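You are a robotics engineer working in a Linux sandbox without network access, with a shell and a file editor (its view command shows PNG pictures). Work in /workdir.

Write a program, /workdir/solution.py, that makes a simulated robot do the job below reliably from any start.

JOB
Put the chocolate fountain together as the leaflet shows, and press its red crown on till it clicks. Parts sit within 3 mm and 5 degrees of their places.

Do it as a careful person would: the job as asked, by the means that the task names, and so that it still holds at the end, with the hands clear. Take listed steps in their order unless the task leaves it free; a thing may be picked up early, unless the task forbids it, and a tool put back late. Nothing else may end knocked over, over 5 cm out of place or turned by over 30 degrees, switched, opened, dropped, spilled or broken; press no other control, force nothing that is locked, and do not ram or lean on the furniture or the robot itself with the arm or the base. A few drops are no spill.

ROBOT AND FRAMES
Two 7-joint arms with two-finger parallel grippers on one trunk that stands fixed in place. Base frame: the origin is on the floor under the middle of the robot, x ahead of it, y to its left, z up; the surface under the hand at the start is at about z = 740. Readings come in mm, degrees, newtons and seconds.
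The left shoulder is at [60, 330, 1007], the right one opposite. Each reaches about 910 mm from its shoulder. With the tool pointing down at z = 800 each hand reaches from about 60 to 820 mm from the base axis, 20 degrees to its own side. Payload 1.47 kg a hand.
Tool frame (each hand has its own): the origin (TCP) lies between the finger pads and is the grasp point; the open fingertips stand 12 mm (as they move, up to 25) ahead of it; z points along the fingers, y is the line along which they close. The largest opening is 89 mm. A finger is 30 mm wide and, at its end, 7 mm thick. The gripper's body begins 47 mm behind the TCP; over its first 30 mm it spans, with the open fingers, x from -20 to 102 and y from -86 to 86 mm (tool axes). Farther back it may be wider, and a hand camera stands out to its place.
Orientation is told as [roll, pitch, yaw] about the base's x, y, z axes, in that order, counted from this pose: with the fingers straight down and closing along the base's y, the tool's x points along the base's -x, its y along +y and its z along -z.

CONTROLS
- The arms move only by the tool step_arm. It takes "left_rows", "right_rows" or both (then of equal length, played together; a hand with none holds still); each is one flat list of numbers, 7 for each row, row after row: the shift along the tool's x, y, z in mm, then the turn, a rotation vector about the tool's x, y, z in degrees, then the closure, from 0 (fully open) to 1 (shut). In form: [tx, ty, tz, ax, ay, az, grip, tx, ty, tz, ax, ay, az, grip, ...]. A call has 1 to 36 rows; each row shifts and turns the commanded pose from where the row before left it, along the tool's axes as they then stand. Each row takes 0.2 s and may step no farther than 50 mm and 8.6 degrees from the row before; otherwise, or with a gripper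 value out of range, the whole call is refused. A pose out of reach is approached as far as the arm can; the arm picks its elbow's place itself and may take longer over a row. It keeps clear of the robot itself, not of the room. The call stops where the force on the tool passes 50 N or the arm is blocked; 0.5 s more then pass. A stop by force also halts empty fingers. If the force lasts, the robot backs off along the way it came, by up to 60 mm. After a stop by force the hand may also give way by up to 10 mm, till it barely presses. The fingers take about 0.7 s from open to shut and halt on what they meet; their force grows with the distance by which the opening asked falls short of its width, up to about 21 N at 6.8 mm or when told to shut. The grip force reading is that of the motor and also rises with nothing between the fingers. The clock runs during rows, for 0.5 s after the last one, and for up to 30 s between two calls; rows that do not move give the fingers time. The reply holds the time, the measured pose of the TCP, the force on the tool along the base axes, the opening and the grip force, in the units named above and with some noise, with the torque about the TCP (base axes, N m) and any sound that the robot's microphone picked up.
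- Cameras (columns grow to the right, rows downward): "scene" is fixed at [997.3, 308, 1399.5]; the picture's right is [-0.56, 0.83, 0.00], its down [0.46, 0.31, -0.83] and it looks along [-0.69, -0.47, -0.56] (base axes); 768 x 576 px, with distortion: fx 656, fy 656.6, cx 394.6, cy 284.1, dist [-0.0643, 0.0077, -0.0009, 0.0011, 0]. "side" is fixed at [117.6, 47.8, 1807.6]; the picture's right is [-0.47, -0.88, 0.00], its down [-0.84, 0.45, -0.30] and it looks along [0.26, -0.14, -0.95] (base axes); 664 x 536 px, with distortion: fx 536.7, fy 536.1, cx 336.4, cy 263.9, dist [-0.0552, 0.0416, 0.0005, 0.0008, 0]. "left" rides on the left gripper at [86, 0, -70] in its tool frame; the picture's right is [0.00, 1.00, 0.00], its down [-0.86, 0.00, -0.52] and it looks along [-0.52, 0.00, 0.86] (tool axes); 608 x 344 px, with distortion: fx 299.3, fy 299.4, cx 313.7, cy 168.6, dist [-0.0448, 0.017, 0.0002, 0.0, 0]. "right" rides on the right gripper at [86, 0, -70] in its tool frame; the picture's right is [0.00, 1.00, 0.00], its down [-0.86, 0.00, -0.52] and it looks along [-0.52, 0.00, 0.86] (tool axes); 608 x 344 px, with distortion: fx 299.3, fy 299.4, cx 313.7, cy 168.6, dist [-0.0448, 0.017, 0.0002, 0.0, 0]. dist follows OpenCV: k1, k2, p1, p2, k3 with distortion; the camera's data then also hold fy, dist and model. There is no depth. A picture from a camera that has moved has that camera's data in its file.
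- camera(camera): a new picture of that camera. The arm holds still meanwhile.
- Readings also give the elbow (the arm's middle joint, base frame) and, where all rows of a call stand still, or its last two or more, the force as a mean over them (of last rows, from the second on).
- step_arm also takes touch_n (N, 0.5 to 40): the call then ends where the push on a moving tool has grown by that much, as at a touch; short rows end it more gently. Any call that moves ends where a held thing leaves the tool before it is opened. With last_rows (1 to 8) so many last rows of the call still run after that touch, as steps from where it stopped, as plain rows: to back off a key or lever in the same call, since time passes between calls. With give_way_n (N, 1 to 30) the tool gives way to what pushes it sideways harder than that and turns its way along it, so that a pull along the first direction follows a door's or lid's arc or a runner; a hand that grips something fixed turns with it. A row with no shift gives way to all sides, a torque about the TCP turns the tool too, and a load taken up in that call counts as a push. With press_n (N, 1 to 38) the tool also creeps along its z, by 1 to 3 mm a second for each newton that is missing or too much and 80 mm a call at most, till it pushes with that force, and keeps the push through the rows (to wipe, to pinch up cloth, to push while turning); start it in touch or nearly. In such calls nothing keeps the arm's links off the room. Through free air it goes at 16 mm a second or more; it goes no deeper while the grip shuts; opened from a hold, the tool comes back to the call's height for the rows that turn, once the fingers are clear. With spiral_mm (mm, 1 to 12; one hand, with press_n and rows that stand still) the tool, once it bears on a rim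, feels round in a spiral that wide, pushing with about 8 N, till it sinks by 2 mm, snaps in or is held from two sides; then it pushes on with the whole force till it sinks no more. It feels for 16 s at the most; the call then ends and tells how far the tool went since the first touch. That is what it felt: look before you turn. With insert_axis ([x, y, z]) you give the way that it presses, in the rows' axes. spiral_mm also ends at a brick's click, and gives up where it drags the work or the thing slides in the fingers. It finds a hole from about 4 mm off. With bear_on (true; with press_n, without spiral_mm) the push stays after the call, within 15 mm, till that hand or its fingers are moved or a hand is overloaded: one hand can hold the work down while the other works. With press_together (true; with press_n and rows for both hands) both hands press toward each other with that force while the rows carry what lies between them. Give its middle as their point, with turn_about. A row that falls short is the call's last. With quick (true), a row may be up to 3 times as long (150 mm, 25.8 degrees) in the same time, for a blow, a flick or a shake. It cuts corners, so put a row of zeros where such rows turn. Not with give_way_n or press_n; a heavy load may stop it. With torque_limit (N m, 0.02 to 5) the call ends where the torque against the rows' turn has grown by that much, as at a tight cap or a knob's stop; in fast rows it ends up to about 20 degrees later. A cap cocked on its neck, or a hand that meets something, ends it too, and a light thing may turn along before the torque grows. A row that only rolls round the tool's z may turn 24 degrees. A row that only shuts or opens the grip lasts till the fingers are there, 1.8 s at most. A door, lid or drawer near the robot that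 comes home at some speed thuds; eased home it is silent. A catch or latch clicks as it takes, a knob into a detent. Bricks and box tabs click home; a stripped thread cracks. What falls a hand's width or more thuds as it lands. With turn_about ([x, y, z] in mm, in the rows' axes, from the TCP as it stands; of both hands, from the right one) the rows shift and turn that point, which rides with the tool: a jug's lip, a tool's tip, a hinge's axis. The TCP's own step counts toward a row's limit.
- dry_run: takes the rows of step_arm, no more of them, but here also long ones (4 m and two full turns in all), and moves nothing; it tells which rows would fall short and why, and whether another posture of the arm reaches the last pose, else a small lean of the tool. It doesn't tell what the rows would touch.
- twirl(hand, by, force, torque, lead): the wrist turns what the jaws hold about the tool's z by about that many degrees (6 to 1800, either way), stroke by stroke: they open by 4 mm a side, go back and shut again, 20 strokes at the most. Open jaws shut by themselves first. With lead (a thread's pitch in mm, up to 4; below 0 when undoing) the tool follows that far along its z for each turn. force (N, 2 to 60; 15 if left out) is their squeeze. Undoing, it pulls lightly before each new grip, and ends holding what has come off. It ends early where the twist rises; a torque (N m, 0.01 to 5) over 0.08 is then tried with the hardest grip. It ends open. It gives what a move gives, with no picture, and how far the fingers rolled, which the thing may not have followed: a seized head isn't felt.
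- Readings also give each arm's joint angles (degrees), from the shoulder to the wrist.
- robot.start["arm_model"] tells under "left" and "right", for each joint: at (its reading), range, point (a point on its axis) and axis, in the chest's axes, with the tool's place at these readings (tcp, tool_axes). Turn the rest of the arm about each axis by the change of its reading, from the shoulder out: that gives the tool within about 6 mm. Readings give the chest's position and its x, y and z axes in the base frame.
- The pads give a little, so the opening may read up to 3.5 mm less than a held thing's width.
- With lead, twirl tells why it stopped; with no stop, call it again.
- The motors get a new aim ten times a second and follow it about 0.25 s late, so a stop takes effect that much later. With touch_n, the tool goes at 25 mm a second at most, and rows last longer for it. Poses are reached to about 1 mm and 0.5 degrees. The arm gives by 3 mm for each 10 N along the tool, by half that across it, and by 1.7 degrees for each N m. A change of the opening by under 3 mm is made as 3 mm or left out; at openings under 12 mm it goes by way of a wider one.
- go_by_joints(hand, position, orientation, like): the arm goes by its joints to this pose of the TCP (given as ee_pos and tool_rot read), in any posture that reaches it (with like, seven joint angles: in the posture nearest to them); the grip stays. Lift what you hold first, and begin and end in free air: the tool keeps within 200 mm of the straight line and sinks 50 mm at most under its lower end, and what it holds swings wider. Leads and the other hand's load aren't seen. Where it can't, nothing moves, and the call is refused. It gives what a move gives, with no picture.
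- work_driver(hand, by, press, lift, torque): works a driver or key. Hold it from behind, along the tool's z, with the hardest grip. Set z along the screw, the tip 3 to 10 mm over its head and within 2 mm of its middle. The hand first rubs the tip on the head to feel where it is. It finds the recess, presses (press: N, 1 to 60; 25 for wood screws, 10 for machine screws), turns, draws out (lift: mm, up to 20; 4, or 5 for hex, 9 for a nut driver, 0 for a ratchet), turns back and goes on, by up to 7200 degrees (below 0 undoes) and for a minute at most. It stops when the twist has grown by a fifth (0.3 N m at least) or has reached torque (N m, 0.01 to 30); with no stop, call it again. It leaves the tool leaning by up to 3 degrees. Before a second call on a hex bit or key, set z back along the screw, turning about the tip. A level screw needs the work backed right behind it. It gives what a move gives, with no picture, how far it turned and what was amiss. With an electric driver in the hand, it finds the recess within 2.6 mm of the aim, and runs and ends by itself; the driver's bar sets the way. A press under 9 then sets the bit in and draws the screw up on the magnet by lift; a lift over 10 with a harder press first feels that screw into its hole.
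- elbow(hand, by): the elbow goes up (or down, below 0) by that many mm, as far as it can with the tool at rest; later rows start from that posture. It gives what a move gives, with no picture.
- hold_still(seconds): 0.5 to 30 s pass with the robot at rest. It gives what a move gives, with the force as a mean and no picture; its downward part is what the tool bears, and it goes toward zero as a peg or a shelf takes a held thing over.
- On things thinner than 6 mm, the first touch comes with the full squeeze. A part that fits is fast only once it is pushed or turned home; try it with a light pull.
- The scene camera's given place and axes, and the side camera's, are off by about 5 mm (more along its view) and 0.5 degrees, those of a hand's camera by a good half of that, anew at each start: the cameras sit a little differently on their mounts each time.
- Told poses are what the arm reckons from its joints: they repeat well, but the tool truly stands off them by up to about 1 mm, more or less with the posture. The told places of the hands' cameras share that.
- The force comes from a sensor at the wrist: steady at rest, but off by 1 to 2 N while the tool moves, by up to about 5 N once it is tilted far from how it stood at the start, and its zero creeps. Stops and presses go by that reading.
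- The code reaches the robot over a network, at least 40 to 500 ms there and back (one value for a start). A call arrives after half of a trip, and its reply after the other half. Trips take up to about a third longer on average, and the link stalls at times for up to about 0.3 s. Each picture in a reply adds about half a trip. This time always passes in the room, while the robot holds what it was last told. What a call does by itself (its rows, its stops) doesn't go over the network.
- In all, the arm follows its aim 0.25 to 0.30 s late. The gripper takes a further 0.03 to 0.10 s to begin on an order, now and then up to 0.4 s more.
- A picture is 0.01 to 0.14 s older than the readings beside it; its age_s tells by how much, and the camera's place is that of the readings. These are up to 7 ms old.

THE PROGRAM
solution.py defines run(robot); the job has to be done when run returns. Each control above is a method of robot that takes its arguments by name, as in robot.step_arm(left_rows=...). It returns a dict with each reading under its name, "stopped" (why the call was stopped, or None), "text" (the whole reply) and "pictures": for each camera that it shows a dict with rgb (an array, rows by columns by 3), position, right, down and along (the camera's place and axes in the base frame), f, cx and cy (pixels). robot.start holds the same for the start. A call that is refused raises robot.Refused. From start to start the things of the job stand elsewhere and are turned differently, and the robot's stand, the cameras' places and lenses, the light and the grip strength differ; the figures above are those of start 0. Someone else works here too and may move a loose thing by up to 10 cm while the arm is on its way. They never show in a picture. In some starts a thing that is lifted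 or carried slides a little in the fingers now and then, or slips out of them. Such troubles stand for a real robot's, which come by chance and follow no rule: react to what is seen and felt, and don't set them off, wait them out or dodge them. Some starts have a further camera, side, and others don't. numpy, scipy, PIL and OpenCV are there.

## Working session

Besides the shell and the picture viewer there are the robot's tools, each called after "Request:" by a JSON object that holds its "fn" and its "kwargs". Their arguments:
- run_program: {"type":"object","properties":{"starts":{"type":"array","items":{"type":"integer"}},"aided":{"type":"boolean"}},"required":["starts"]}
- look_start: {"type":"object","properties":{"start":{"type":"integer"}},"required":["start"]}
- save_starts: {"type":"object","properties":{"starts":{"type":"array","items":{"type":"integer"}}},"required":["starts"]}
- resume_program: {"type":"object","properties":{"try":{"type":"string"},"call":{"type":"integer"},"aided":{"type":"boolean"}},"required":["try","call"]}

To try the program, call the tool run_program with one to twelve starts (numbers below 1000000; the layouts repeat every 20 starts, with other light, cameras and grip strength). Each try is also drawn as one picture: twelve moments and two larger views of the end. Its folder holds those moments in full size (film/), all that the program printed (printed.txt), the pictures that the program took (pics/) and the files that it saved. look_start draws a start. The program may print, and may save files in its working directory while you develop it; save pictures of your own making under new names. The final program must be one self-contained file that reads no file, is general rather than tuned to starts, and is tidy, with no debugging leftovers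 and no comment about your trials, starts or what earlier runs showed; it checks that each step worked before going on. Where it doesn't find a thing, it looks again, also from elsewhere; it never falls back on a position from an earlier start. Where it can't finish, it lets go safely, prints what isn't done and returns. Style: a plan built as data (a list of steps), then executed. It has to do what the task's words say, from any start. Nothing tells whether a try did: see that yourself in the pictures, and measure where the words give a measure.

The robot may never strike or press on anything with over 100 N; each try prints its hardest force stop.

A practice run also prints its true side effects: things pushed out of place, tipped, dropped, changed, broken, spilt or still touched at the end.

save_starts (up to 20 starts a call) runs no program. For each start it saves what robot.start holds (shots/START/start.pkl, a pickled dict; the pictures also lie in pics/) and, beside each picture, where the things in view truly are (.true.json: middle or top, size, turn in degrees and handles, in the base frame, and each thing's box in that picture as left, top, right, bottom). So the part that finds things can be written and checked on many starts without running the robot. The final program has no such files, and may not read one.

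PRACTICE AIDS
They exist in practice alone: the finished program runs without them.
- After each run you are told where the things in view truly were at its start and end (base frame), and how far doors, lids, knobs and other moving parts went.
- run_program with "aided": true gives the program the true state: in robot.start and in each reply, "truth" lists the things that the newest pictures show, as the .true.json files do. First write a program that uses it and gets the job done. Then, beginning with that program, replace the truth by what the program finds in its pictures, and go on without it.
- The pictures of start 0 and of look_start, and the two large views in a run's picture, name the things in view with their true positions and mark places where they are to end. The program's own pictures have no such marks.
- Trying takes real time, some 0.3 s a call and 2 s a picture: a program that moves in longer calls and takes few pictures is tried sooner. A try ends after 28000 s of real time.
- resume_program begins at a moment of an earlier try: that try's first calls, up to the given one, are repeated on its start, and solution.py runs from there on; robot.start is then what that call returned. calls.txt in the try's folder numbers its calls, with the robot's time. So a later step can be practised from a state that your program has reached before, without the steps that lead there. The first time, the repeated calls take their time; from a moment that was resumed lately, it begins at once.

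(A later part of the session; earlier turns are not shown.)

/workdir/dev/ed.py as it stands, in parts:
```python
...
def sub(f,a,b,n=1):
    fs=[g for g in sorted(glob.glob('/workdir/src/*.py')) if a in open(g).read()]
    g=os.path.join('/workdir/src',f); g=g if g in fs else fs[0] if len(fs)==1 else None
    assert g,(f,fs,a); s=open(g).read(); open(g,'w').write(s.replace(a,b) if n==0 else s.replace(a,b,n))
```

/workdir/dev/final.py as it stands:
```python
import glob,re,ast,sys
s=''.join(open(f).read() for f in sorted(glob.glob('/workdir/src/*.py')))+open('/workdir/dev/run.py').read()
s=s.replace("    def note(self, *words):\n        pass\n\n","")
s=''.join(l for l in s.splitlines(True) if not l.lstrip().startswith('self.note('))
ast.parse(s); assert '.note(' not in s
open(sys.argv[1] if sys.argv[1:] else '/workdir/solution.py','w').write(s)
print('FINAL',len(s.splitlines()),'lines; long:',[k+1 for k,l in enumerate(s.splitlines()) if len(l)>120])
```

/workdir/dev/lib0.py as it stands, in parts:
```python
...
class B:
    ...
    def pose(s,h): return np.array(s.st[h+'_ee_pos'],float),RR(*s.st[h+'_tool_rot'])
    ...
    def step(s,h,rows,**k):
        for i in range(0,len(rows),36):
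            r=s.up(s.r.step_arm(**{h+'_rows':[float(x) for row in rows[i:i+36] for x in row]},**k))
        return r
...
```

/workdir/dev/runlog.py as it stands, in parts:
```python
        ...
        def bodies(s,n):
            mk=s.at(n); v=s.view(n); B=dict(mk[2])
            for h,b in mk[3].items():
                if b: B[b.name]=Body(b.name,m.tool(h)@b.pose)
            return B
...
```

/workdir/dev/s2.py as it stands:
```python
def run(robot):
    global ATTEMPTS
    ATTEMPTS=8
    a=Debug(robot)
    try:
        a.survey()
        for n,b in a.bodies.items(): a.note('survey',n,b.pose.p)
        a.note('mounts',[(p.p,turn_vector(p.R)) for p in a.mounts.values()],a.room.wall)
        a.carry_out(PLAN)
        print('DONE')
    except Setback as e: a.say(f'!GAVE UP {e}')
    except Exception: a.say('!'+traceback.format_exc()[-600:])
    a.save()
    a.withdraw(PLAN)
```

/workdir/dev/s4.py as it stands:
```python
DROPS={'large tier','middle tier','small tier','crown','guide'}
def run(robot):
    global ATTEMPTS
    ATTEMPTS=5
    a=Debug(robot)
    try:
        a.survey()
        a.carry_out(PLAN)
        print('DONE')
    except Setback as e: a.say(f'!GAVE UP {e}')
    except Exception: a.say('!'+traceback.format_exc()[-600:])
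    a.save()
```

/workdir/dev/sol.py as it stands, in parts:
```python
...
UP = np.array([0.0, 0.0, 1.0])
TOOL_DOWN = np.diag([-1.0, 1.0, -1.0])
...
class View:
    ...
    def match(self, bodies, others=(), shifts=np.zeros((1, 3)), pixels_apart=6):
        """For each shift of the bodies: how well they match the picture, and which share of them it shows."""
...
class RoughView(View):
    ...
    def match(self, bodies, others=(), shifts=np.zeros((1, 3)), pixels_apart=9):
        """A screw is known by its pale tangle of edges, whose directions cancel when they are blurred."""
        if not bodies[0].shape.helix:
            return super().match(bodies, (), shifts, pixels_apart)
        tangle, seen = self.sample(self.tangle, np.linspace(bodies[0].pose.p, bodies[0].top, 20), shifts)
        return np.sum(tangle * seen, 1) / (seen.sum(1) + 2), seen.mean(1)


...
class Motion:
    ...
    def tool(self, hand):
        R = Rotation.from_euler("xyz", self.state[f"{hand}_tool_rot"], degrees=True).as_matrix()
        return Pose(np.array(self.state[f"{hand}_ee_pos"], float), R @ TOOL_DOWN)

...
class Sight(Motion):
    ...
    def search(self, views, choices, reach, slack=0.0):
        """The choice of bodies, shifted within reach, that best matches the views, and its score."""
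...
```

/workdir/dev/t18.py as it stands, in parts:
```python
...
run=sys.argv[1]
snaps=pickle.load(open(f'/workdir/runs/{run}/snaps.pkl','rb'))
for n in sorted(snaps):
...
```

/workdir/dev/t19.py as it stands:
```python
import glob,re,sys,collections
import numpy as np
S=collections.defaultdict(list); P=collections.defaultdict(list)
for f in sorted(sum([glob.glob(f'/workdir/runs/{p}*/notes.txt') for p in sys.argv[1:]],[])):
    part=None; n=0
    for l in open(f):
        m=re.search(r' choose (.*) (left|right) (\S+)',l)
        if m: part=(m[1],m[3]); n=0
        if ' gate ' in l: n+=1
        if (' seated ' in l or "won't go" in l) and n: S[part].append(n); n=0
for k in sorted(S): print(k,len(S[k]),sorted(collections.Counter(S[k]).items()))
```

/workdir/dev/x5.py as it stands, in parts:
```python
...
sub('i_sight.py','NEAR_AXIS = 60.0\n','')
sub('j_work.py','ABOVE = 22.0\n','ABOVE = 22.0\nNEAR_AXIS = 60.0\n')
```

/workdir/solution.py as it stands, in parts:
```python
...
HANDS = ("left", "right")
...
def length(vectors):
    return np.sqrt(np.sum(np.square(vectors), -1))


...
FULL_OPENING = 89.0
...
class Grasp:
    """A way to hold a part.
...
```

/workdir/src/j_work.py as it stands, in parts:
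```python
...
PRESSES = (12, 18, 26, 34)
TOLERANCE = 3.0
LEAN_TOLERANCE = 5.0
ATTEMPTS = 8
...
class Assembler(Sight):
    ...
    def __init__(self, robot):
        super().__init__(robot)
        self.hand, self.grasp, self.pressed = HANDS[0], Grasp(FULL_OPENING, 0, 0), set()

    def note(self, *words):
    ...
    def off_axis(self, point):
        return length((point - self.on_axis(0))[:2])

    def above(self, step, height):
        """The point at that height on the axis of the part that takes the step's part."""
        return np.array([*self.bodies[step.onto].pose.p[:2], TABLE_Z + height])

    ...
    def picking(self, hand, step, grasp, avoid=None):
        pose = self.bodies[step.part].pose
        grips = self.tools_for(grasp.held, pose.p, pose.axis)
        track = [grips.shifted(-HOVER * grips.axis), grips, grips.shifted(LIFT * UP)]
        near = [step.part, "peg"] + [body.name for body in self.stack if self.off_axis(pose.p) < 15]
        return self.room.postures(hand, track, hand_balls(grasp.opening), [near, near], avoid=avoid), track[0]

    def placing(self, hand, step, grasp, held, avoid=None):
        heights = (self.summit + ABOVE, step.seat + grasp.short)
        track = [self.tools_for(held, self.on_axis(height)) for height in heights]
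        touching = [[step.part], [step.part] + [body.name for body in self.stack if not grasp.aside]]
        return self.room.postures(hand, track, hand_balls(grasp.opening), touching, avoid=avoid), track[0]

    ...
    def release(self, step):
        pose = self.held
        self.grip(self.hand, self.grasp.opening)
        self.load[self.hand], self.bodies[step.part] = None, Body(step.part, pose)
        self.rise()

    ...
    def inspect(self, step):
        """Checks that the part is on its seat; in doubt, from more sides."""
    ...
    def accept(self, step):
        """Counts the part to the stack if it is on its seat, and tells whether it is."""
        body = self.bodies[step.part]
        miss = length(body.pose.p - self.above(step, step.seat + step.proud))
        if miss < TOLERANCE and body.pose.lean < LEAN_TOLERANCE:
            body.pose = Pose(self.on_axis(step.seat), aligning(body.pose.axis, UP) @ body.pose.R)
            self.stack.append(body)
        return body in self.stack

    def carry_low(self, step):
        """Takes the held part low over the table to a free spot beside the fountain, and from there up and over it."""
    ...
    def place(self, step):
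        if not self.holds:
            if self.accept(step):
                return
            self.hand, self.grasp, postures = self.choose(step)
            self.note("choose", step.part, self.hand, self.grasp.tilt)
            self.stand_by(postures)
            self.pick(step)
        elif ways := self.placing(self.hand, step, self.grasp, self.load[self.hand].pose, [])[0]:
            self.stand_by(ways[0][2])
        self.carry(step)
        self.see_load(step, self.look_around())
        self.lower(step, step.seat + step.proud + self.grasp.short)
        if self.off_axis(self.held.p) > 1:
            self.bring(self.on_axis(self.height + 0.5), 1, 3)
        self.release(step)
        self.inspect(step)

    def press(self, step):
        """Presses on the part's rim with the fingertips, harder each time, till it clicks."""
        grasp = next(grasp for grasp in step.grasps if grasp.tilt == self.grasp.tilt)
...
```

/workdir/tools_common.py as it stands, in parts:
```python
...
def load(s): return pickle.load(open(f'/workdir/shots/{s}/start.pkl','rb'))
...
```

```bash
cd /workdir && for s in 16 17; do echo == $s; awk '/choose middle/{c=1} /choose small/{c=0} c==1' runs/045_start$s/notes.txt | grep -v " check \| confirm \| slide " | cut -c1-150 | tail -16; grep "seated \(tower\|basin\|large\)" runs/045_start$s/notes.txt; done
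```

```text
== 16
219 476s gate [0.35 1.1 3.3] [0.23 0.60 0.00]
220 bring middle tier by [-0.1 -0.5 -7.3] miss [-0.3  0.5  4.1] lean 0.30 STOP
220 479s lower [-0.05 1.1 32.6] [0.20 0.60 0.30]
221 481s feel [-0.50 0.10 0.00] [4.8 -34.3 0.00] 175.5
223 bring middle tier by [ 0.5 -1.3  0.6] miss [ 0.2  1.  -0.4] lean 0.30 
223 484s gate [0.75 0.35 2.6] [0.57 -0.62 0.00]
224 bring middle tier by [-0.2 -1.  -6.6] miss [0.3 0.  3.9] lean 0.27 STOP
224 487s lower [0.90 -0.60 32.4] [1.0 0.50 -0.20]
225 489s feel [0.00 0.50 -0.00] [-50.4 -63.4 0.00] 165.2
227 bring middle tier by [-0.5  0.2 -0.3] miss [-0.4  0.1  0.1] lean 0.24 
227 492s gate [0.06 -0.12 3.1] [0.48 -0.26 0.00]
228 bring middle tier by [ 0.4 -0.1 -7.1] miss [-0.3  0.3  0.5] lean 0.24 
229 bring middle tier by [  0.3  -0.3 -20.7] miss [ 0.1 -0.1  2.7] lean 0.24 STOP
229 500s lower [0.56 -0.32 0.68] [0.90 0.20 0.10]
234 505s find stack 0.64 [0.00 0.00 0.00]
234 505s seated middle tier [-1.5 0.43 0.02] 0.27 0.53 TRUE [-2.0 0.00] 143.0 tilt 0
77 174s seated basin [-0.03 -0.70 -0.06] 0.11 0.70 TRUE [0.00 0.00] 62.0 tilt 0
142 310s seated tower [-0.75 -0.91 0.24] 0.16 0.49 TRUE [-1.0 -1.0] 66.0 tilt 0
186 407s seated large tier [-0.90 -0.44 -0.04] 0.48 0.56 TRUE [-2.0 0.00] 108.0 tilt 0
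== 17
222 383s carry 74.3 425.9
233 396s find stack 0.64 [0.00 0.00 0.00]
233 396s stack tower [331.6 21.0 806.0] ([-0.07 2.0 0.69] [-0.48 1.0 1.1]) err [-0.44 0.03]
233 396s load middle tier 0.59 0.42 err [-0.11 0.35 0.54] tilt 0
234 bring middle tier by [ -0.3   0.8 -13. ] miss [ 0.4 -0.2  0. ] lean 0.22 
237 bring middle tier by [ -0.3   0.1 -63.3] miss [-1.7  0.1 -0.6] lean 0.22 
240 410s find stack 0.64 [0.00 0.00 0.00]
240 410s stack tower [330.8 20.9 806.0] ([-0.21 1.7 0.31] [-0.67 0.98 0.76]) err [-1.2 -0.11]
240 410s load middle tier 0.57 0.19 err [0.11 0.09 1.0] tilt 0
241 bring middle tier by [ 0.7 -0.2 -6.5] miss [0.9 0.3 0.4] lean 0.46 
241 413s gate [0.95 0.30 3.4] [0.00 0.00 0.00]
242 bring middle tier by [-0.9 -0.3 -7.4] miss [0.8 0.1 1.1] lean 0.46 
243 bring middle tier by [ -0.8  -0.1 -31.1] miss [ 0.5 -0.3  2.4] lean 0.46 STOP
243 422s lower [0.45 -0.30 0.44] [0.20 -0.10 0.70]
248 426s find stack 0.64 [0.00 -0.70 0.00]
248 426s seated middle tier [-1.1 -0.91 -0.05] 0.30 0.55 TRUE [-1.0 -2.0] 143.0 tilt 0
79 145s seated basin [-0.84 -0.04 0.36] 0.14 0.55 TRUE [0.00 -1.0] 62.0 tilt 0
146 255s seated tower [0.11 -0.48 -0.37] 0.21 0.45 TRUE [0.00 -1.0] 66.0 tilt 0
182 319s seated large tier [0.55 -0.59 0.15] 0.66 0.53 TRUE [0.00 -1.0] 108.0 tilt 0
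```

```bash
cd /workdir && python dev/t19.py 040 039 033| grep middle; python - <<'EOF'
import sys; sys.path.insert(0,'dev')
from ed import sub
sub('j_work.py','''        """Counts the part to the stack if it is on its seat, and tells whether it is."""
        body = self.bodies[step.part]
        miss = length(body.pose.p - self.above(step, step.seat + step.proud))
        if miss < TOLERANCE and body.pose.lean < LEAN_TOLERANCE:
''','''        """Counts the part to the stack if it is on its seat, and tells whether it is.

        The parts' plays add up; so one that sits far from the base's axis is worth a second placing.
        """
        body = self.bodies[step.part]
        miss = length(body.pose.p - self.above(step, step.seat + step.proud))
        again = step.action == "place" and self.off_axis(body.pose.p) > CENTRED and self.placings.count(step) < 2
        if miss < TOLERANCE and body.pose.lean < LEAN_TOLERANCE and not again:
''')
sub('j_work.py','TOLERANCE = 3.0\n','CENTRED = 2.0\nTOLERANCE = 3.0\n')
sub('j_work.py','''        self.hand, self.grasp, self.pressed = HANDS[0], Grasp(FULL_OPENING, 0, 0), set()
''','''        self.hand, self.grasp, self.placings, self.pressed = HANDS[0], Grasp(FULL_OPENING, 0, 0), [], set()
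''')
sub('j_work.py','''        self.release(step)
        self.inspect(step)

    def press''','''        self.release(step)
        self.placings.append(step)
        self.inspect(step)

    def press''')
sub('j_work.py','if self.off_axis(pose.p) < 15]','if self.off_axis(pose.p) < 15 and not grasp.short]')
EOF
cat > dev/inj3.py <<'EOF'

# has every part placed a second time, to exercise the regrasp from its seat
CENTRED=0.0
EOF
sed -i "s/^DROPS=.*/DROPS=set()/" dev/s4.py; python dev/final.py /tmp/f.py; bash dev/mk2.sh dev/dbg.py dev/inj3.py dev/s2.py && python -c "import ast;ast.parse(open('solution.py').read());print('ok')"
```

```text
('middle tier', '0') 12 [(1, 11), (2, 1)]
('middle tier', '15') 1 [(1, 1)]
('middle tier', '30') 1 [(2, 1)]
FINAL 1716 lines; long: []
ok
```

Request:
{"fn": "run_program", "kwargs": {"starts": [4,9,15], "aided": true}}

```text
start 4: the program ran to its end; ended at 1313 s after 737 calls; force stops 0; side effects: none; picture: runs/046_start4/film.png
truly, at the start (base frame, mm): fountain base middle [479.0, -40.0, 789.0], turned 16.0 degrees; fountain basin middle [416.0, 223.0, 758.0], turned 37.0 degrees; fountain auger middle [609.0, 181.0, 827.0], turned -84.0 degrees; fountain tower middle [651.0, 64.0, 820.0], turned -74.0 degrees; large fountain tier middle [403.0, -264.0, 757.0], turned -82.0 degrees; middle fountain tier middle [352.0, -430.0, 755.0], turned -46.0 degrees; small fountain tier middle [550.0, -215.0, 754.0], turned -172.0 degrees; auger guide middle [532.0, -342.0, 756.0], turned 132.0 degrees; fountain crown middle [616.0, -334.0, 755.0], turned -19.0 degrees; drying peg middle [609.0, 181.0, 752.0], turned -84.0 degrees
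truly, at the end (base frame, mm): fountain base middle [479.0, -40.0, 789.0], turned 16.0 degrees; fountain basin middle [479.0, -40.0, 821.0], turned 27.0 degrees; fountain auger middle [479.0, -39.0, 901.0], turned -86.0 degrees; fountain tower middle [479.0, -40.0, 886.0], turned -87.0 degrees; large fountain tier middle [479.0, -40.0, 865.0], turned -113.0 degrees; middle fountain tier middle [479.0, -40.0, 898.0], turned -90.0 degrees; small fountain tier middle [479.0, -40.0, 932.0], turned -172.0 degrees; auger guide middle [479.0, -40.0, 987.0], turned 148.0 degrees; fountain crown middle [479.0, -40.0, 969.0], turned 10.0 degrees; drying peg middle [609.0, 181.0, 752.0], turned -84.0 degrees; fountain leaflet middle [798.0, -278.0, 873.0], turned -88.0 degrees
Trying again: the basin doesn't sit right.
Trying again: the auger doesn't sit right.
Trying again: the tower doesn't sit right.
Trying again: the large tier doesn't sit right.
Trying again: the middle tier doesn't sit right.
Trying again: the small tier doesn't sit right.
Trying again: the crown doesn't sit right.
Trying again: the guide doesn't sit right.
Trying again: the guide isn't where it was.
DONE

start 9: the program ran to its end; ended at 1231 s after 764 calls; force stops 0; side effects: none; picture: runs/046_start9/film.png
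truly, at the start (base frame, mm): fountain base middle [573.0, -11.0, 789.0], turned -177.0 degrees; fountain basin middle [385.0, 220.0, 758.0], turned 95.0 degrees; fountain auger middle [685.0, 192.0, 827.0], turned -107.0 degrees; fountain tower middle [561.0, 123.0, 820.0], turned 75.0 degrees; large fountain tier middle [408.0, -104.0, 757.0], turned -91.0 degrees; middle fountain tier middle [498.0, -321.0, 755.0], turned 5.0 degrees; small fountain tier middle [530.0, -185.0, 754.0], turned -87.0 degrees; auger guide middle [630.0, -203.0, 756.0], turned 95.0 degrees; fountain crown middle [608.0, -297.0, 755.0], turned 6.0 degrees; drying peg middle [685.0, 192.0, 752.0], turned -107.0 degrees; fountain leaflet middle [827.0, -195.0, 873.0], turned -85.0 degrees
truly, at the end (base frame, mm): fountain base middle [628.0, 27.0, 789.0], turned -176.0 degrees; fountain basin middle [628.0, 27.0, 821.0], turned 95.0 degrees; fountain auger middle [629.0, 27.0, 901.0], turned -90.0 degrees; fountain tower middle [628.0, 27.0, 886.0], turned 120.0 degrees; large fountain tier middle [629.0, 27.0, 865.0], turned -107.0 degrees; middle fountain tier middle [628.0, 28.0, 898.0], turned -100.0 degrees; small fountain tier middle [629.0, 28.0, 932.0], turned -132.0 degrees; auger guide middle [629.0, 27.0, 987.0], turned 50.0 degrees; fountain crown middle [628.0, 27.0, 969.0], turned -9.0 degrees; fountain leaflet middle [827.0, -195.0, 873.0], turned -85.0 degrees; drying peg middle [685.0, 191.0, 752.0], turned -107.0 degrees
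!45 MOVED base [573.0, -11.0, 789.0] -> [628.0, 27.0, 789.0] tilt 0
Trying again: the basin doesn't sit right.
Trying again: the auger doesn't sit right.
Trying again: the tower doesn't sit right.
Trying again: the large tier doesn't sit right.
Trying again: the middle tier doesn't sit right.
Trying again: the small tier doesn't sit right.
Trying again: the crown doesn't sit right.
Trying again: the guide doesn't sit right.
DONE

start 15: the program ran to its end; ended at 1382 s after 773 calls; force stops 0; side effects: none; picture: runs/046_start15/film.png
truly, at the start (base frame, mm): fountain base middle [483.0, 6.0, 789.0], turned -93.0 degrees; fountain basin middle [422.0, 251.0, 758.0], turned -5.0 degrees; fountain auger middle [647.0, 143.0, 827.0], turned -94.0 degrees; fountain tower middle [637.0, -16.0, 820.0], turned -2.0 degrees; large fountain tier middle [440.0, -179.0, 757.0], turned -63.0 degrees; middle fountain tier middle [414.0, -358.0, 755.0], turned -150.0 degrees; small fountain tier middle [600.0, -220.0, 754.0], turned -111.0 degrees; auger guide middle [548.0, -354.0, 756.0], turned 57.0 degrees; fountain crown middle [354.0, -12.0, 755.0], turned 2.0 degrees; drying peg middle [647.0, 143.0, 752.0], turned -94.0 degrees
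truly, at the end (base frame, mm): fountain base middle [483.0, 6.0, 789.0], turned -93.0 degrees; fountain basin middle [482.0, 6.0, 821.0], turned -5.0 degrees; fountain auger middle [483.0, 7.0, 901.0], turned -106.0 degrees; fountain tower middle [482.0, 6.0, 886.0], turned -23.0 degrees; large fountain tier middle [483.0, 6.0, 865.0], turned -61.0 degrees; middle fountain tier middle [482.0, 5.0, 898.0], turned -60.0 degrees; small fountain tier middle [482.0, 6.0, 932.0], turned -102.0 degrees; auger guide middle [483.0, 6.0, 987.0], turned 71.0 degrees; fountain crown middle [482.0, 6.0, 969.0], turned 15.0 degrees; drying peg middle [647.0, 143.0, 752.0], turned -94.0 degrees; fountain leaflet middle [813.0, -239.0, 873.0], turned -83.0 degrees
Trying again: the basin doesn't sit right.
Trying again: the auger doesn't sit right.
Trying again: the tower doesn't sit right.
Trying again: the large tier doesn't sit right.
Trying again: the middle tier doesn't sit right.
Trying again: the small tier doesn't sit right.
Trying again: the crown doesn't sit right.
!613 step_arm STOP stopped in row 5 (left hand): the held thing left the tool; the commanded pose is now the measured one
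Trying again: the crown has left the fingers.
!678 MOVED guide [548.0, -354.0, 756.0] -> [597.0, -384.0, 756.0] tilt 0
Trying again: the guide isn't where it was.
Trying again: the guide doesn't sit right.
DONE
```

```bash
cd /workdir && rm -rf src_v5 && cp -r src src_v5 && python dev/final.py && cp solution.py dev/final_047.py && tail -15 solution.py
```

```text
FINAL 1716 lines; long: []
                self.set_down(self.pending(plan)[0])
            if self.stack:
                self.look_at(hand, self.on_axis(140), 380, self.room.arms[hand].side * -80, 30)


def run(robot):
    assembler = Assembler(robot)
    try:
        assembler.survey()
        assembler.carry_out(PLAN)
    except (Setback, robot.Refused) as reason:
        print(f"Stopping: {reason}.")
    assembler.withdraw(PLAN)
    undone = [f"{step.action} the {step.part}" for step in assembler.pending(PLAN)]
    print(f"Not done: {', '.join(undone)}." if undone else "The fountain is together, and its crown has clicked.")
```

Request:
{"fn": "run_program", "kwargs": {"starts": [114,115,116,117,118,119,120,121,122,123]}}

```text
start 114: the program ran to its end; ended at 591 s after 324 calls; force stops 0; side effects: none; picture: runs/047_start114/film.png
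truly, at the start (base frame, mm): fountain base middle [405.0, 5.0, 789.0], turned -95.0 degrees; fountain basin middle [378.0, 253.0, 758.0], turned -90.0 degrees; fountain auger middle [571.0, 226.0, 827.0], turned -126.0 degrees; fountain tower middle [610.0, 121.0, 820.0], turned 115.0 degrees; large fountain tier middle [339.0, -171.0, 757.0], turned -5.0 degrees; middle fountain tier middle [361.0, -359.0, 755.0], turned -83.0 degrees; small fountain tier middle [562.0, -266.0, 754.0], turned -170.0 degrees; auger guide middle [543.0, -146.0, 756.0], turned -26.0 degrees; fountain crown middle [552.0, 1.0, 755.0], turned 61.0 degrees; drying peg middle [571.0, 226.0, 752.0], turned -126.0 degrees
truly, at the end (base frame, mm): fountain base middle [405.0, 5.0, 789.0], turned -95.0 degrees; fountain basin middle [404.0, 4.0, 821.0], turned -106.0 degrees; fountain auger middle [405.0, 4.0, 901.0], turned -144.0 degrees; fountain tower middle [405.0, 4.0, 886.0], turned 102.0 degrees; large fountain tier middle [405.0, 5.0, 865.0], turned -5.0 degrees; middle fountain tier middle [405.0, 5.0, 898.0], turned -142.0 degrees; small fountain tier middle [404.0, 4.0, 932.0], turned -109.0 degrees; auger guide middle [404.0, 4.0, 987.0], turned -71.0 degrees; fountain crown middle [405.0, 4.0, 969.0], turned 64.0 degrees; drying peg middle [571.0, 226.0, 752.0], turned -126.0 degrees; fountain leaflet middle [795.0, -166.0, 873.0], turned -100.0 degrees
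The fountain is together, and its crown has clicked.

start 115: the program ran to its end; ended at 529 s after 325 calls; force stops 0; side effects: none; picture: runs/047_start115/film.png
truly, at the start (base frame, mm): fountain base middle [483.0, 6.0, 789.0], turned -93.0 degrees; fountain basin middle [422.0, 251.0, 758.0], turned -5.0 degrees; fountain auger middle [647.0, 143.0, 827.0], turned -94.0 degrees; fountain tower middle [637.0, -16.0, 820.0], turned -2.0 degrees; large fountain tier middle [440.0, -179.0, 757.0], turned -63.0 degrees; middle fountain tier middle [414.0, -358.0, 755.0], turned -150.0 degrees; small fountain tier middle [600.0, -220.0, 754.0], turned -111.0 degrees; auger guide middle [548.0, -354.0, 756.0], turned 57.0 degrees; fountain crown middle [354.0, -12.0, 755.0], turned 2.0 degrees; drying peg middle [647.0, 143.0, 752.0], turned -94.0 degrees
truly, at the end (base frame, mm): fountain base middle [483.0, 6.0, 789.0], turned -93.0 degrees; fountain basin middle [483.0, 6.0, 821.0], turned -5.0 degrees; fountain auger middle [483.0, 7.0, 901.0], turned -104.0 degrees; fountain tower middle [484.0, 6.0, 886.0], turned -2.0 degrees; large fountain tier middle [484.0, 6.0, 865.0], turned -63.0 degrees; middle fountain tier middle [483.0, 6.0, 898.0], turned 151.0 degrees; small fountain tier middle [483.0, 6.0, 932.0], turned -95.0 degrees; auger guide middle [484.0, 6.0, 987.0], turned 87.0 degrees; fountain crown middle [484.0, 6.0, 969.0], turned 91.0 degrees; drying peg middle [647.0, 143.0, 752.0], turned -94.0 degrees; fountain leaflet middle [813.0, -239.0, 873.0], turned -83.0 degrees
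The fountain is together, and its crown has clicked.

start 116: the program ran to its end; ended at 705 s after 407 calls; force stops 0; side effects: none; picture: runs/047_start116/film.png
truly, at the start (base frame, mm): fountain base middle [451.0, -14.0, 789.0], turned -91.0 degrees; fountain basin middle [365.0, 243.0, 758.0], turned -56.0 degrees; fountain auger middle [608.0, 219.0, 827.0], turned -87.0 degrees; fountain tower middle [646.0, 59.0, 820.0], turned -33.0 degrees; large fountain tier middle [345.0, -174.0, 757.0], turned -94.0 degrees; middle fountain tier middle [357.0, -367.0, 755.0], turned 93.0 degrees; small fountain tier middle [539.0, -149.0, 754.0], turned -91.0 degrees; auger guide middle [518.0, -356.0, 756.0], turned 127.0 degrees; fountain crown middle [519.0, -271.0, 755.0], turned -75.0 degrees; drying peg middle [608.0, 219.0, 752.0], turned -87.0 degrees; fountain leaflet middle [734.0, -213.0, 873.0], turned -83.0 degrees
truly, at the end (base frame, mm): fountain base middle [451.0, -14.0, 789.0], turned -91.0 degrees; fountain basin middle [451.0, -14.0, 821.0], turned -66.0 degrees; fountain auger middle [450.0, -13.0, 901.0], turned -109.0 degrees; fountain tower middle [451.0, -14.0, 886.0], turned -7.0 degrees; large fountain tier middle [451.0, -14.0, 865.0], turned -79.0 degrees; middle fountain tier middle [451.0, -14.0, 898.0], turned 3.0 degrees; small fountain tier middle [451.0, -13.0, 932.0], turned -71.0 degrees; auger guide middle [450.0, -13.0, 987.0], turned 156.0 degrees; fountain crown middle [451.0, -14.0, 969.0], turned -57.0 degrees; drying peg middle [608.0, 219.0, 752.0], turned -87.0 degrees; fountain leaflet middle [734.0, -213.0, 873.0], turned -83.0 degrees
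Trying again: the tower has left the fingers.
The fountain is together, and its crown has clicked.

start 117: the program ran to its end; ended at 621 s after 356 calls; force stops 0; side effects: none; picture: runs/047_start117/film.png
truly, at the start (base frame, mm): fountain base middle [332.0, 22.0, 789.0], turned 91.0 degrees; fountain basin middle [294.0, 229.0, 758.0], turned -97.0 degrees; fountain auger middle [481.0, 134.0, 827.0], turned -110.0 degrees; fountain tower middle [583.0, 96.0, 820.0], turned 150.0 degrees; large fountain tier middle [537.0, -56.0, 757.0], turned 58.0 degrees; middle fountain tier middle [313.0, -403.0, 755.0], turned -19.0 degrees; small fountain tier middle [474.0, -449.0, 754.0], turned -27.0 degrees; auger guide middle [541.0, -323.0, 756.0], turned 129.0 degrees; fountain crown middle [398.0, -193.0, 755.0], turned 156.0 degrees; drying peg middle [481.0, 134.0, 752.0], turned -110.0 degrees; fountain leaflet middle [749.0, -214.0, 873.0], turned -90.0 degrees
truly, at the end (base frame, mm): fountain base middle [332.0, 22.0, 789.0], turned 91.0 degrees; fountain basin middle [332.0, 21.0, 821.0], turned -111.0 degrees; fountain auger middle [332.0, 21.0, 901.0], turned -115.0 degrees; fountain tower middle [332.0, 21.0, 886.0], turned 137.0 degrees; large fountain tier middle [333.0, 20.0, 865.0], turned 73.0 degrees; middle fountain tier middle [332.0, 21.0, 898.0], turned -5.0 degrees; small fountain tier middle [333.0, 21.0, 932.0], turned 63.0 degrees; auger guide middle [332.0, 21.0, 987.0], turned 160.0 degrees; fountain crown middle [332.0, 21.0, 969.0], turned -174.0 degrees; drying peg middle [481.0, 134.0, 752.0], turned -110.0 degrees
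The fountain is together, and its crown has clicked.

start 118: the program ran to its end; ended at 571 s after 329 calls; force stops 0; side effects: none; picture: runs/047_start118/film.png
truly, at the start (base frame, mm): fountain base middle [393.0, 22.0, 789.0], turned -90.0 degrees; fountain basin middle [353.0, 252.0, 758.0], turned -13.0 degrees; fountain auger middle [583.0, 184.0, 827.0], turned -92.0 degrees; fountain tower middle [578.0, 37.0, 820.0], turned 61.0 degrees; large fountain tier middle [361.0, -157.0, 757.0], turned -94.0 degrees; middle fountain tier middle [391.0, -352.0, 755.0], turned 99.0 degrees; small fountain tier middle [582.0, -79.0, 754.0], turned 176.0 degrees; auger guide middle [517.0, -175.0, 756.0], turned 2.0 degrees; fountain crown middle [574.0, -272.0, 755.0], turned -77.0 degrees; drying peg middle [583.0, 184.0, 752.0], turned -92.0 degrees; fountain leaflet middle [764.0, -221.0, 873.0], turned -96.0 degrees
truly, at the end (base frame, mm): fountain base middle [393.0, 22.0, 789.0], turned -90.0 degrees; fountain basin middle [393.0, 22.0, 821.0], turned -44.0 degrees; fountain auger middle [394.0, 22.0, 901.0], turned -94.0 degrees; fountain tower middle [393.0, 21.0, 886.0], turned 61.0 degrees; large fountain tier middle [394.0, 21.0, 865.0], turned -79.0 degrees; middle fountain tier middle [392.0, 22.0, 898.0], turned 65.0 degrees; small fountain tier middle [393.0, 21.0, 932.0], turned 176.0 degrees; auger guide middle [393.0, 21.0, 987.0], turned 17.0 degrees; fountain crown middle [393.0, 21.0, 969.0], turned -48.0 degrees; drying peg middle [583.0, 184.0, 752.0], turned -92.0 degrees
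The fountain is together, and its crown has clicked.

start 119: the program ran to its end; ended at 722 s after 418 calls; force stops 0; side effects: none; picture: runs/047_start119/film.png
truly, at the start (base frame, mm): fountain base middle [435.0, 3.0, 789.0], turned -4.0 degrees; fountain basin middle [415.0, 210.0, 758.0], turned -165.0 degrees; fountain auger middle [659.0, 91.0, 827.0], turned -73.0 degrees; fountain tower middle [594.0, 1.0, 820.0], turned -29.0 degrees; large fountain tier middle [408.0, -164.0, 757.0], turned -91.0 degrees; middle fountain tier middle [464.0, -382.0, 755.0], turned -1.0 degrees; small fountain tier middle [609.0, -144.0, 754.0], turned 84.0 degrees; auger guide middle [551.0, -236.0, 756.0], turned 78.0 degrees; fountain crown middle [641.0, -305.0, 755.0], turned -71.0 degrees; fountain leaflet middle [835.0, -227.0, 873.0], turned -103.0 degrees; drying peg middle [659.0, 91.0, 752.0], turned -73.0 degrees
truly, at the end (base frame, mm): fountain base middle [435.0, 3.0, 789.0], turned -4.0 degrees; fountain basin middle [435.0, 3.0, 821.0], turned -165.0 degrees; fountain auger middle [435.0, 3.0, 901.0], turned -82.0 degrees; fountain tower middle [436.0, 3.0, 886.0], turned -44.0 degrees; large fountain tier middle [436.0, 2.0, 865.0], turned -76.0 degrees; middle fountain tier middle [436.0, 3.0, 898.0], turned -46.0 degrees; small fountain tier middle [436.0, 3.0, 932.0], turned 102.0 degrees; auger guide middle [435.0, 2.0, 987.0], turned 63.0 degrees; fountain crown middle [436.0, 3.0, 969.0], turned -57.0 degrees; drying peg middle [659.0, 91.0, 752.0], turned -73.0 degrees
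Trying again: the crown won't go down.
The fountain is together, and its crown has clicked.

start 120: the program ran to its end; ended at 620 s after 345 calls; force stops 0; side effects: none; picture: runs/047_start120/film.png
truly, at the start (base frame, mm): fountain base middle [365.0, -89.0, 789.0], turned -93.0 degrees; fountain basin middle [281.0, 154.0, 758.0], turned 74.0 degrees; fountain auger middle [594.0, 72.0, 827.0], turned -89.0 degrees; fountain tower middle [518.0, -37.0, 820.0], turned 116.0 degrees; large fountain tier middle [315.0, -249.0, 757.0], turned -88.0 degrees; middle fountain tier middle [256.0, -432.0, 755.0], turned 87.0 degrees; small fountain tier middle [492.0, -500.0, 754.0], turned -2.0 degrees; auger guide middle [455.0, -288.0, 756.0], turned -21.0 degrees; fountain crown middle [375.0, -384.0, 755.0], turned -86.0 degrees; drying peg middle [594.0, 72.0, 752.0], turned -89.0 degrees; fountain leaflet middle [701.0, -231.0, 873.0], turned -83.0 degrees
truly, at the end (base frame, mm): fountain base middle [365.0, -89.0, 789.0], turned -93.0 degrees; fountain basin middle [366.0, -89.0, 821.0], turned 59.0 degrees; fountain tower middle [365.0, -89.0, 886.0], turned 71.0 degrees; large fountain tier middle [366.0, -90.0, 865.0], turned -87.0 degrees; middle fountain tier middle [364.0, -89.0, 898.0], turned 117.0 degrees; small fountain tier middle [366.0, -89.0, 932.0], turned 29.0 degrees; auger guide middle [366.0, -90.0, 987.0], turned 9.0 degrees; fountain crown middle [365.0, -89.0, 969.0], turned -41.0 degrees; fountain leaflet middle [701.0, -231.0, 873.0], turned -83.0 degrees; drying peg middle [594.0, 72.0, 752.0], turned -89.0 degrees
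The fountain is together, and its crown has clicked.

start 121: the program ran to its end; ended at 549 s after 335 calls; force stops 0; side effects: none; picture: runs/047_start121/film.png
truly, at the start (base frame, mm): fountain base middle [513.0, -75.0, 789.0], turned 65.0 degrees; fountain basin middle [386.0, 216.0, 758.0], turned 176.0 degrees; fountain auger middle [538.0, 211.0, 827.0], turned -103.0 degrees; fountain tower middle [630.0, 110.0, 820.0], turned -27.0 degrees; large fountain tier middle [322.0, -204.0, 757.0], turned 106.0 degrees; middle fountain tier middle [376.0, -434.0, 755.0], turned 13.0 degrees; small fountain tier middle [467.0, -262.0, 754.0], turned 31.0 degrees; auger guide middle [566.0, -469.0, 756.0], turned 94.0 degrees; fountain crown middle [573.0, -351.0, 755.0], turned 11.0 degrees; drying peg middle [538.0, 211.0, 752.0], turned -103.0 degrees; fountain leaflet middle [747.0, -203.0, 873.0], turned -95.0 degrees
truly, at the end (base frame, mm): fountain base middle [513.0, -75.0, 789.0], turned 65.0 degrees; fountain basin middle [514.0, -74.0, 821.0], turned 161.0 degrees; fountain auger middle [514.0, -74.0, 901.0], turned -114.0 degrees; fountain tower middle [513.0, -74.0, 886.0], turned -27.0 degrees; large fountain tier middle [513.0, -74.0, 865.0], turned 109.0 degrees; middle fountain tier middle [512.0, -75.0, 898.0], turned 119.0 degrees; small fountain tier middle [514.0, -74.0, 932.0], turned 33.0 degrees; auger guide middle [514.0, -74.0, 987.0], turned 109.0 degrees; fountain crown middle [513.0, -74.0, 969.0], turned 15.0 degrees; drying peg middle [538.0, 211.0, 752.0], turned -103.0 degrees; fountain leaflet middle [747.0, -203.0, 873.0], turned -95.0 degrees
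The fountain is together, and its crown has clicked.

start 122: the program ran to its end; ended at 592 s after 344 calls; force stops 0; side effects: none; picture: runs/047_start122/film.png
truly, at the start (base frame, mm): fountain base middle [432.0, -3.0, 789.0], turned 8.0 degrees; fountain basin middle [418.0, 217.0, 758.0], turned -94.0 degrees; fountain auger middle [634.0, 237.0, 827.0], turned -118.0 degrees; fountain tower middle [738.0, 177.0, 820.0], turned -46.0 degrees; large fountain tier middle [405.0, -175.0, 757.0], turned -90.0 degrees; middle fountain tier middle [379.0, -327.0, 755.0], turned -74.0 degrees; small fountain tier middle [633.0, -355.0, 754.0], turned -44.0 degrees; auger guide middle [533.0, -196.0, 756.0], turned -126.0 degrees; fountain crown middle [614.0, -221.0, 755.0], turned 98.0 degrees; drying peg middle [634.0, 237.0, 752.0], turned -118.0 degrees
truly, at the end (base frame, mm): fountain base middle [432.0, -3.0, 789.0], turned 8.0 degrees; fountain basin middle [432.0, -3.0, 821.0], turned -93.0 degrees; fountain auger middle [431.0, -3.0, 901.0], turned -144.0 degrees; fountain tower middle [432.0, -3.0, 886.0], turned -75.0 degrees; large fountain tier middle [432.0, -3.0, 865.0], turned -75.0 degrees; middle fountain tier middle [432.0, -2.0, 898.0], turned -120.0 degrees; small fountain tier middle [432.0, -3.0, 932.0], turned 8.0 degrees; auger guide middle [432.0, -3.0, 987.0], turned -110.0 degrees; fountain crown middle [432.0, -3.0, 969.0], turned 120.0 degrees; drying peg middle [634.0, 236.0, 752.0], turned -118.0 degrees
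The fountain is together, and its crown has clicked.

start 123: the program ran to its end; ended at 551 s after 326 calls; force stops 0; side effects: none; picture: runs/047_start123/film.png
truly, at the start (base frame, mm): fountain base middle [496.0, -67.0, 789.0], turned -86.0 degrees; fountain basin middle [404.0, 151.0, 758.0], turned 60.0 degrees; fountain auger middle [640.0, 90.0, 827.0], turned -52.0 degrees; fountain tower middle [648.0, -188.0, 820.0], turned 66.0 degrees; large fountain tier middle [402.0, -260.0, 757.0], turned -82.0 degrees; middle fountain tier middle [425.0, -428.0, 755.0], turned -86.0 degrees; small fountain tier middle [551.0, -211.0, 754.0], turned -94.0 degrees; auger guide middle [547.0, -473.0, 756.0], turned 140.0 degrees; fountain crown middle [578.0, -327.0, 755.0], turned 99.0 degrees; drying peg middle [640.0, 90.0, 752.0], turned -52.0 degrees; fountain leaflet middle [832.0, -175.0, 873.0], turned -80.0 degrees
truly, at the end (base frame, mm): fountain base middle [496.0, -67.0, 789.0], turned -86.0 degrees; fountain basin middle [497.0, -67.0, 821.0], turned 60.0 degrees; fountain auger middle [497.0, -67.0, 901.0], turned -63.0 degrees; fountain tower middle [497.0, -67.0, 886.0], turned 66.0 degrees; large fountain tier middle [497.0, -68.0, 865.0], turned -97.0 degrees; middle fountain tier middle [497.0, -67.0, 898.0], turned -146.0 degrees; small fountain tier middle [498.0, -67.0, 932.0], turned -94.0 degrees; auger guide middle [497.0, -67.0, 987.0], turned 169.0 degrees; fountain crown middle [497.0, -67.0, 969.0], turned 114.0 degrees; drying peg middle [640.0, 90.0, 752.0], turned -52.0 degrees
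The fountain is together, and its crown has clicked.
```

```bash
cd /workdir && cat > dev/t24.py <<'EOF'
import glob,re,sys
import numpy as np
for f in sorted(sum([glob.glob(f'/workdir/runs/{p}*/notes.txt') for p in sys.argv[1:]],[])):
    L=open(f).read().splitlines(); on=False
    for l in L:
        m=re.search(r' choose (.*) (left|right) (\S+)',l)
        if m: on=m[1]=='crown'; info=[f.split('/')[-2].replace('_start',':'),m[2][0],m[3]]; n=0; sl=None; ld=None; st=None
        if not on: continue
        if ' slide crown' in l and sl is None: sl=l.split('crown ')[1]
        if ' load crown' in l and n==0: ld=l.split('crown ')[1]
        if ' stack tower' in l and n==0: st=l.split('err ')[1]
        if ' gate ' in l: n+=1
        if (' seated ' in l or "won't go" in l) and n: print(*info,'pecks',n,'slide',sl,'load',ld[:-7],'st',st); n=0; on=False
EOF
python dev/t24.py 040 045 046
```

```text
040:85 r 0 pecks 1 slide [-0.01 0.13 1.5] load 0.54 0.62 err [-0.68 -0.95 1.0] st [-0.55 0.69]
040:86 r 0 pecks 1 slide [-0.69 0.17 1.2] load 0.57 0.84 err [0.33 -0.90 0.86] st [0.13 -0.08]
040:87 r 0 pecks 6 slide [0.17 -0.16 1.5] load 0.58 0.53 err [-0.14 0.64 0.33] st [-0.91 -0.03]
040:88 r 15 pecks 2 slide [-0.23 -0.32 1.2] load 0.56 0.35 err [0.04 -0.60 0.22] st [-0.13 -0.60]
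040:89 r 0 pecks 1 slide [0.32 0.12 1.4] load 0.55 0.65 err [0.10 -1.3 0.61] st [0.01 -0.38]
040:90 r 0 pecks 3 slide [-0.70 0.36 1.3] load 0.58 2.34 err [-1.2 0.16 1.3] st [0.04 0.36]
040:91 r 30 pecks 2 slide [0.45 0.40 0.80] load 0.57 0.60 err [-1.5 0.94 -0.75] st [-1.0 1.2]
040:92 r 0 pecks 1 slide [-0.91 -0.37 2.3] load 0.53 1.15 err [-0.26 -1.1 0.98] st [-0.24 -0.64]
040:93 r 0 pecks 4 slide [0.44 -0.33 1.8] load 0.58 0.53 err [0.43 -0.41 1.3] st [-0.41 -0.69]
040:94 r 0 pecks 1 slide [0.15 -0.09 1.4] load 0.54 0.45 err [0.03 -0.03 1.1] st [-0.16 0.74]
045:1 r 0 pecks 1 slide [0.44 0.51 1.8] load 0.60 0.49 err [1.0 0.20 1.7] st [-0.31 -0.60]
045:12 r 0 pecks 1 slide [0.69 -0.36 1.2] load 0.57 0.33 err [0.02 0.67 0.52] st [0.15 -0.69]
045:14 r 0 pecks 1 slide [0.13 0.13 1.4] load 0.57 0.29 err [0.80 -0.31 0.75] st [-0.50 0.17]
045:16 r 0 pecks 1 slide [-0.59 -0.72 1.8] load 0.54 1.15 err [-0.16 0.82 0.48] st [-0.81 0.74]
045:17 r 0 pecks 1 slide [-0.05 -0.24 1.8] load 0.52 0.88 err [0.31 0.14 1.1] st [0.08 0.41]
045:2 r 0 pecks 1 slide [-0.02 -0.20 1.6] load 0.55 0.85 err [0.11 -0.47 0.64] st [-0.13 0.09]
045:3 r 0 pecks 3 slide [-0.05 -0.34 1.5] load 0.59 0.65 err [-0.92 0.19 1.4] st [-0.46 1.0]
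045:8 r 15 pecks 15 slide [-0.78 -0.16 1.8] load 0.52 0.49 err [-0.95 0.03 1.9] st [0.39 1.3]
045:8 r 15 pecks 2 slide [-0.08 0.71 1.3] load 0.54 0.26 err [-1.6 1.3 1.3] st [-1.4 1.9]
046:15 l 0 pecks 2 slide [-0.21 -0.57 1.6] load 0.52 0.80 err [-0.94 -1.5 0.74] st [-0.11 -1.1]
046:15 l 0 pecks 1 slide [-0.15 0.60 1.5] load 0.58 0.28 err [0.44 0.66 1.3] st [-0.50 -0.54]
046:4 r 0 pecks 3 slide [0.27 0.16 1.2] load 0.63 0.18 err [0.29 1.1 0.46] st [0.07 -0.32]
046:4 r 0 pecks 2 slide [-0.07 -0.27 1.2] load 0.62 0.12 err [-0.50 0.59 1.0] st [-0.40 -0.41]
046:9 r 15 pecks 2 slide [-0.01 -0.20 0.67] load 0.57 0.28 err [-0.93 -1.3 -0.06] st [-0.47 -0.50]
046:9 l 15 pecks 2 slide [-0.73 0.07 0.94] load 0.59 0.42 err [-0.56 0.49 0.81] st [-0.45 -0.71]
```

```bash
cd /workdir && cat > dev/t25.py <<'EOF'
from vis import *
import re,sys,collections
D=collections.defaultdict(list)
for f in sorted(sum([glob.glob(f'/workdir/runs/{p}*/notes.txt') for p in sys.argv[1:]],[])):
    S=pickle.load(open(f.replace('notes.txt','snaps.pkl'),'rb')); st=None; first=False
    for l in open(f):
        m=re.search(r' choose (.*) (left|right) (\S+)',l)
        if m: key=(m[1],m[3]); hand=m[2]; first=True
        m=re.match(r'(\d+) .* stack (base|basin|tower|crown) .* err \[(.*?)\]',l)
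        if m: st=(int(m[1]),np.array(m[3].split(),float))
        m=re.match(r'(\d+) .* load (.*?) \S+ \S+ err \[(.*?)\]',l)
        if m and st and st[0]==int(m[1]) and first:
            first=False; e=np.array(m[3].split(),float); e[:2]-=st[1]
            R=Rotation.from_euler('xyz',S[st[0]]['state'][hand+'_tool_rot'],degrees=True).as_matrix()@TOOL_DOWN
            y=R[:,1]; x=np.cross(UP,y)
            if length(e)<5: D[key].append([e@x,e@y,e[2]])
for k in sorted(D):
    v=np.array(D[k])
    if len(v)>3: print(k,len(v),'mean (to camera, across, up)',v.mean(0).round(2).tolist(),'sd',v.std(0).round(2).tolist())
EOF
cat src/*.py > dev/sol.py; cd dev && python t25.py 033 037 039 04
```

```text
('auger', '0') 30 mean (to camera, across, up) [-0.22, 0.13, 0.08] sd [0.7, 0.58, 1.14]
('auger', '15') 6 mean (to camera, across, up) [-0.2, -0.11, 0.16] sd [0.32, 0.36, 0.84]
('basin', '0') 42 mean (to camera, across, up) [-0.12, 0.0, 0.18] sd [0.47, 0.58, 0.47]
('crown', '0') 32 mean (to camera, across, up) [0.71, 0.05, 0.89] sd [0.45, 0.55, 0.36]
('crown', '15') 5 mean (to camera, across, up) [0.84, 0.09, 0.83] sd [0.62, 0.35, 0.71]
('guide', '0') 26 mean (to camera, across, up) [-0.2, 0.0, 0.42] sd [0.46, 0.39, 0.39]
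('guide', '15') 4 mean (to camera, across, up) [-0.48, 0.33, 0.64] sd [0.17, 0.24, 0.34]
('large tier', '45') 36 mean (to camera, across, up) [0.28, 0.05, 0.18] sd [0.58, 0.43, 0.59]
('middle tier', '0') 22 mean (to camera, across, up) [0.4, 0.11, 0.48] sd [0.54, 0.52, 0.53]
('middle tier', '30') 15 mean (to camera, across, up) [0.41, 0.17, 0.22] sd [0.64, 0.58, 0.5]
('small tier', '0') 31 mean (to camera, across, up) [0.24, 0.04, 0.26] sd [0.47, 0.43, 0.55]
('small tier', '15') 7 mean (to camera, across, up) [-0.2, 0.2, -0.06] sd [0.37, 0.34, 0.19]
('tower', '0') 19 mean (to camera, across, up) [-0.05, 0.24, -0.09] sd [0.67, 0.58, 0.6]
('tower', '15') 11 mean (to camera, across, up) [-0.15, -0.24, 0.22] sd [0.35, 0.39, 0.47]
('tower', '30') 5 mean (to camera, across, up) [-0.32, -0.24, -0.08] sd [0.37, 0.37, 0.45]
```

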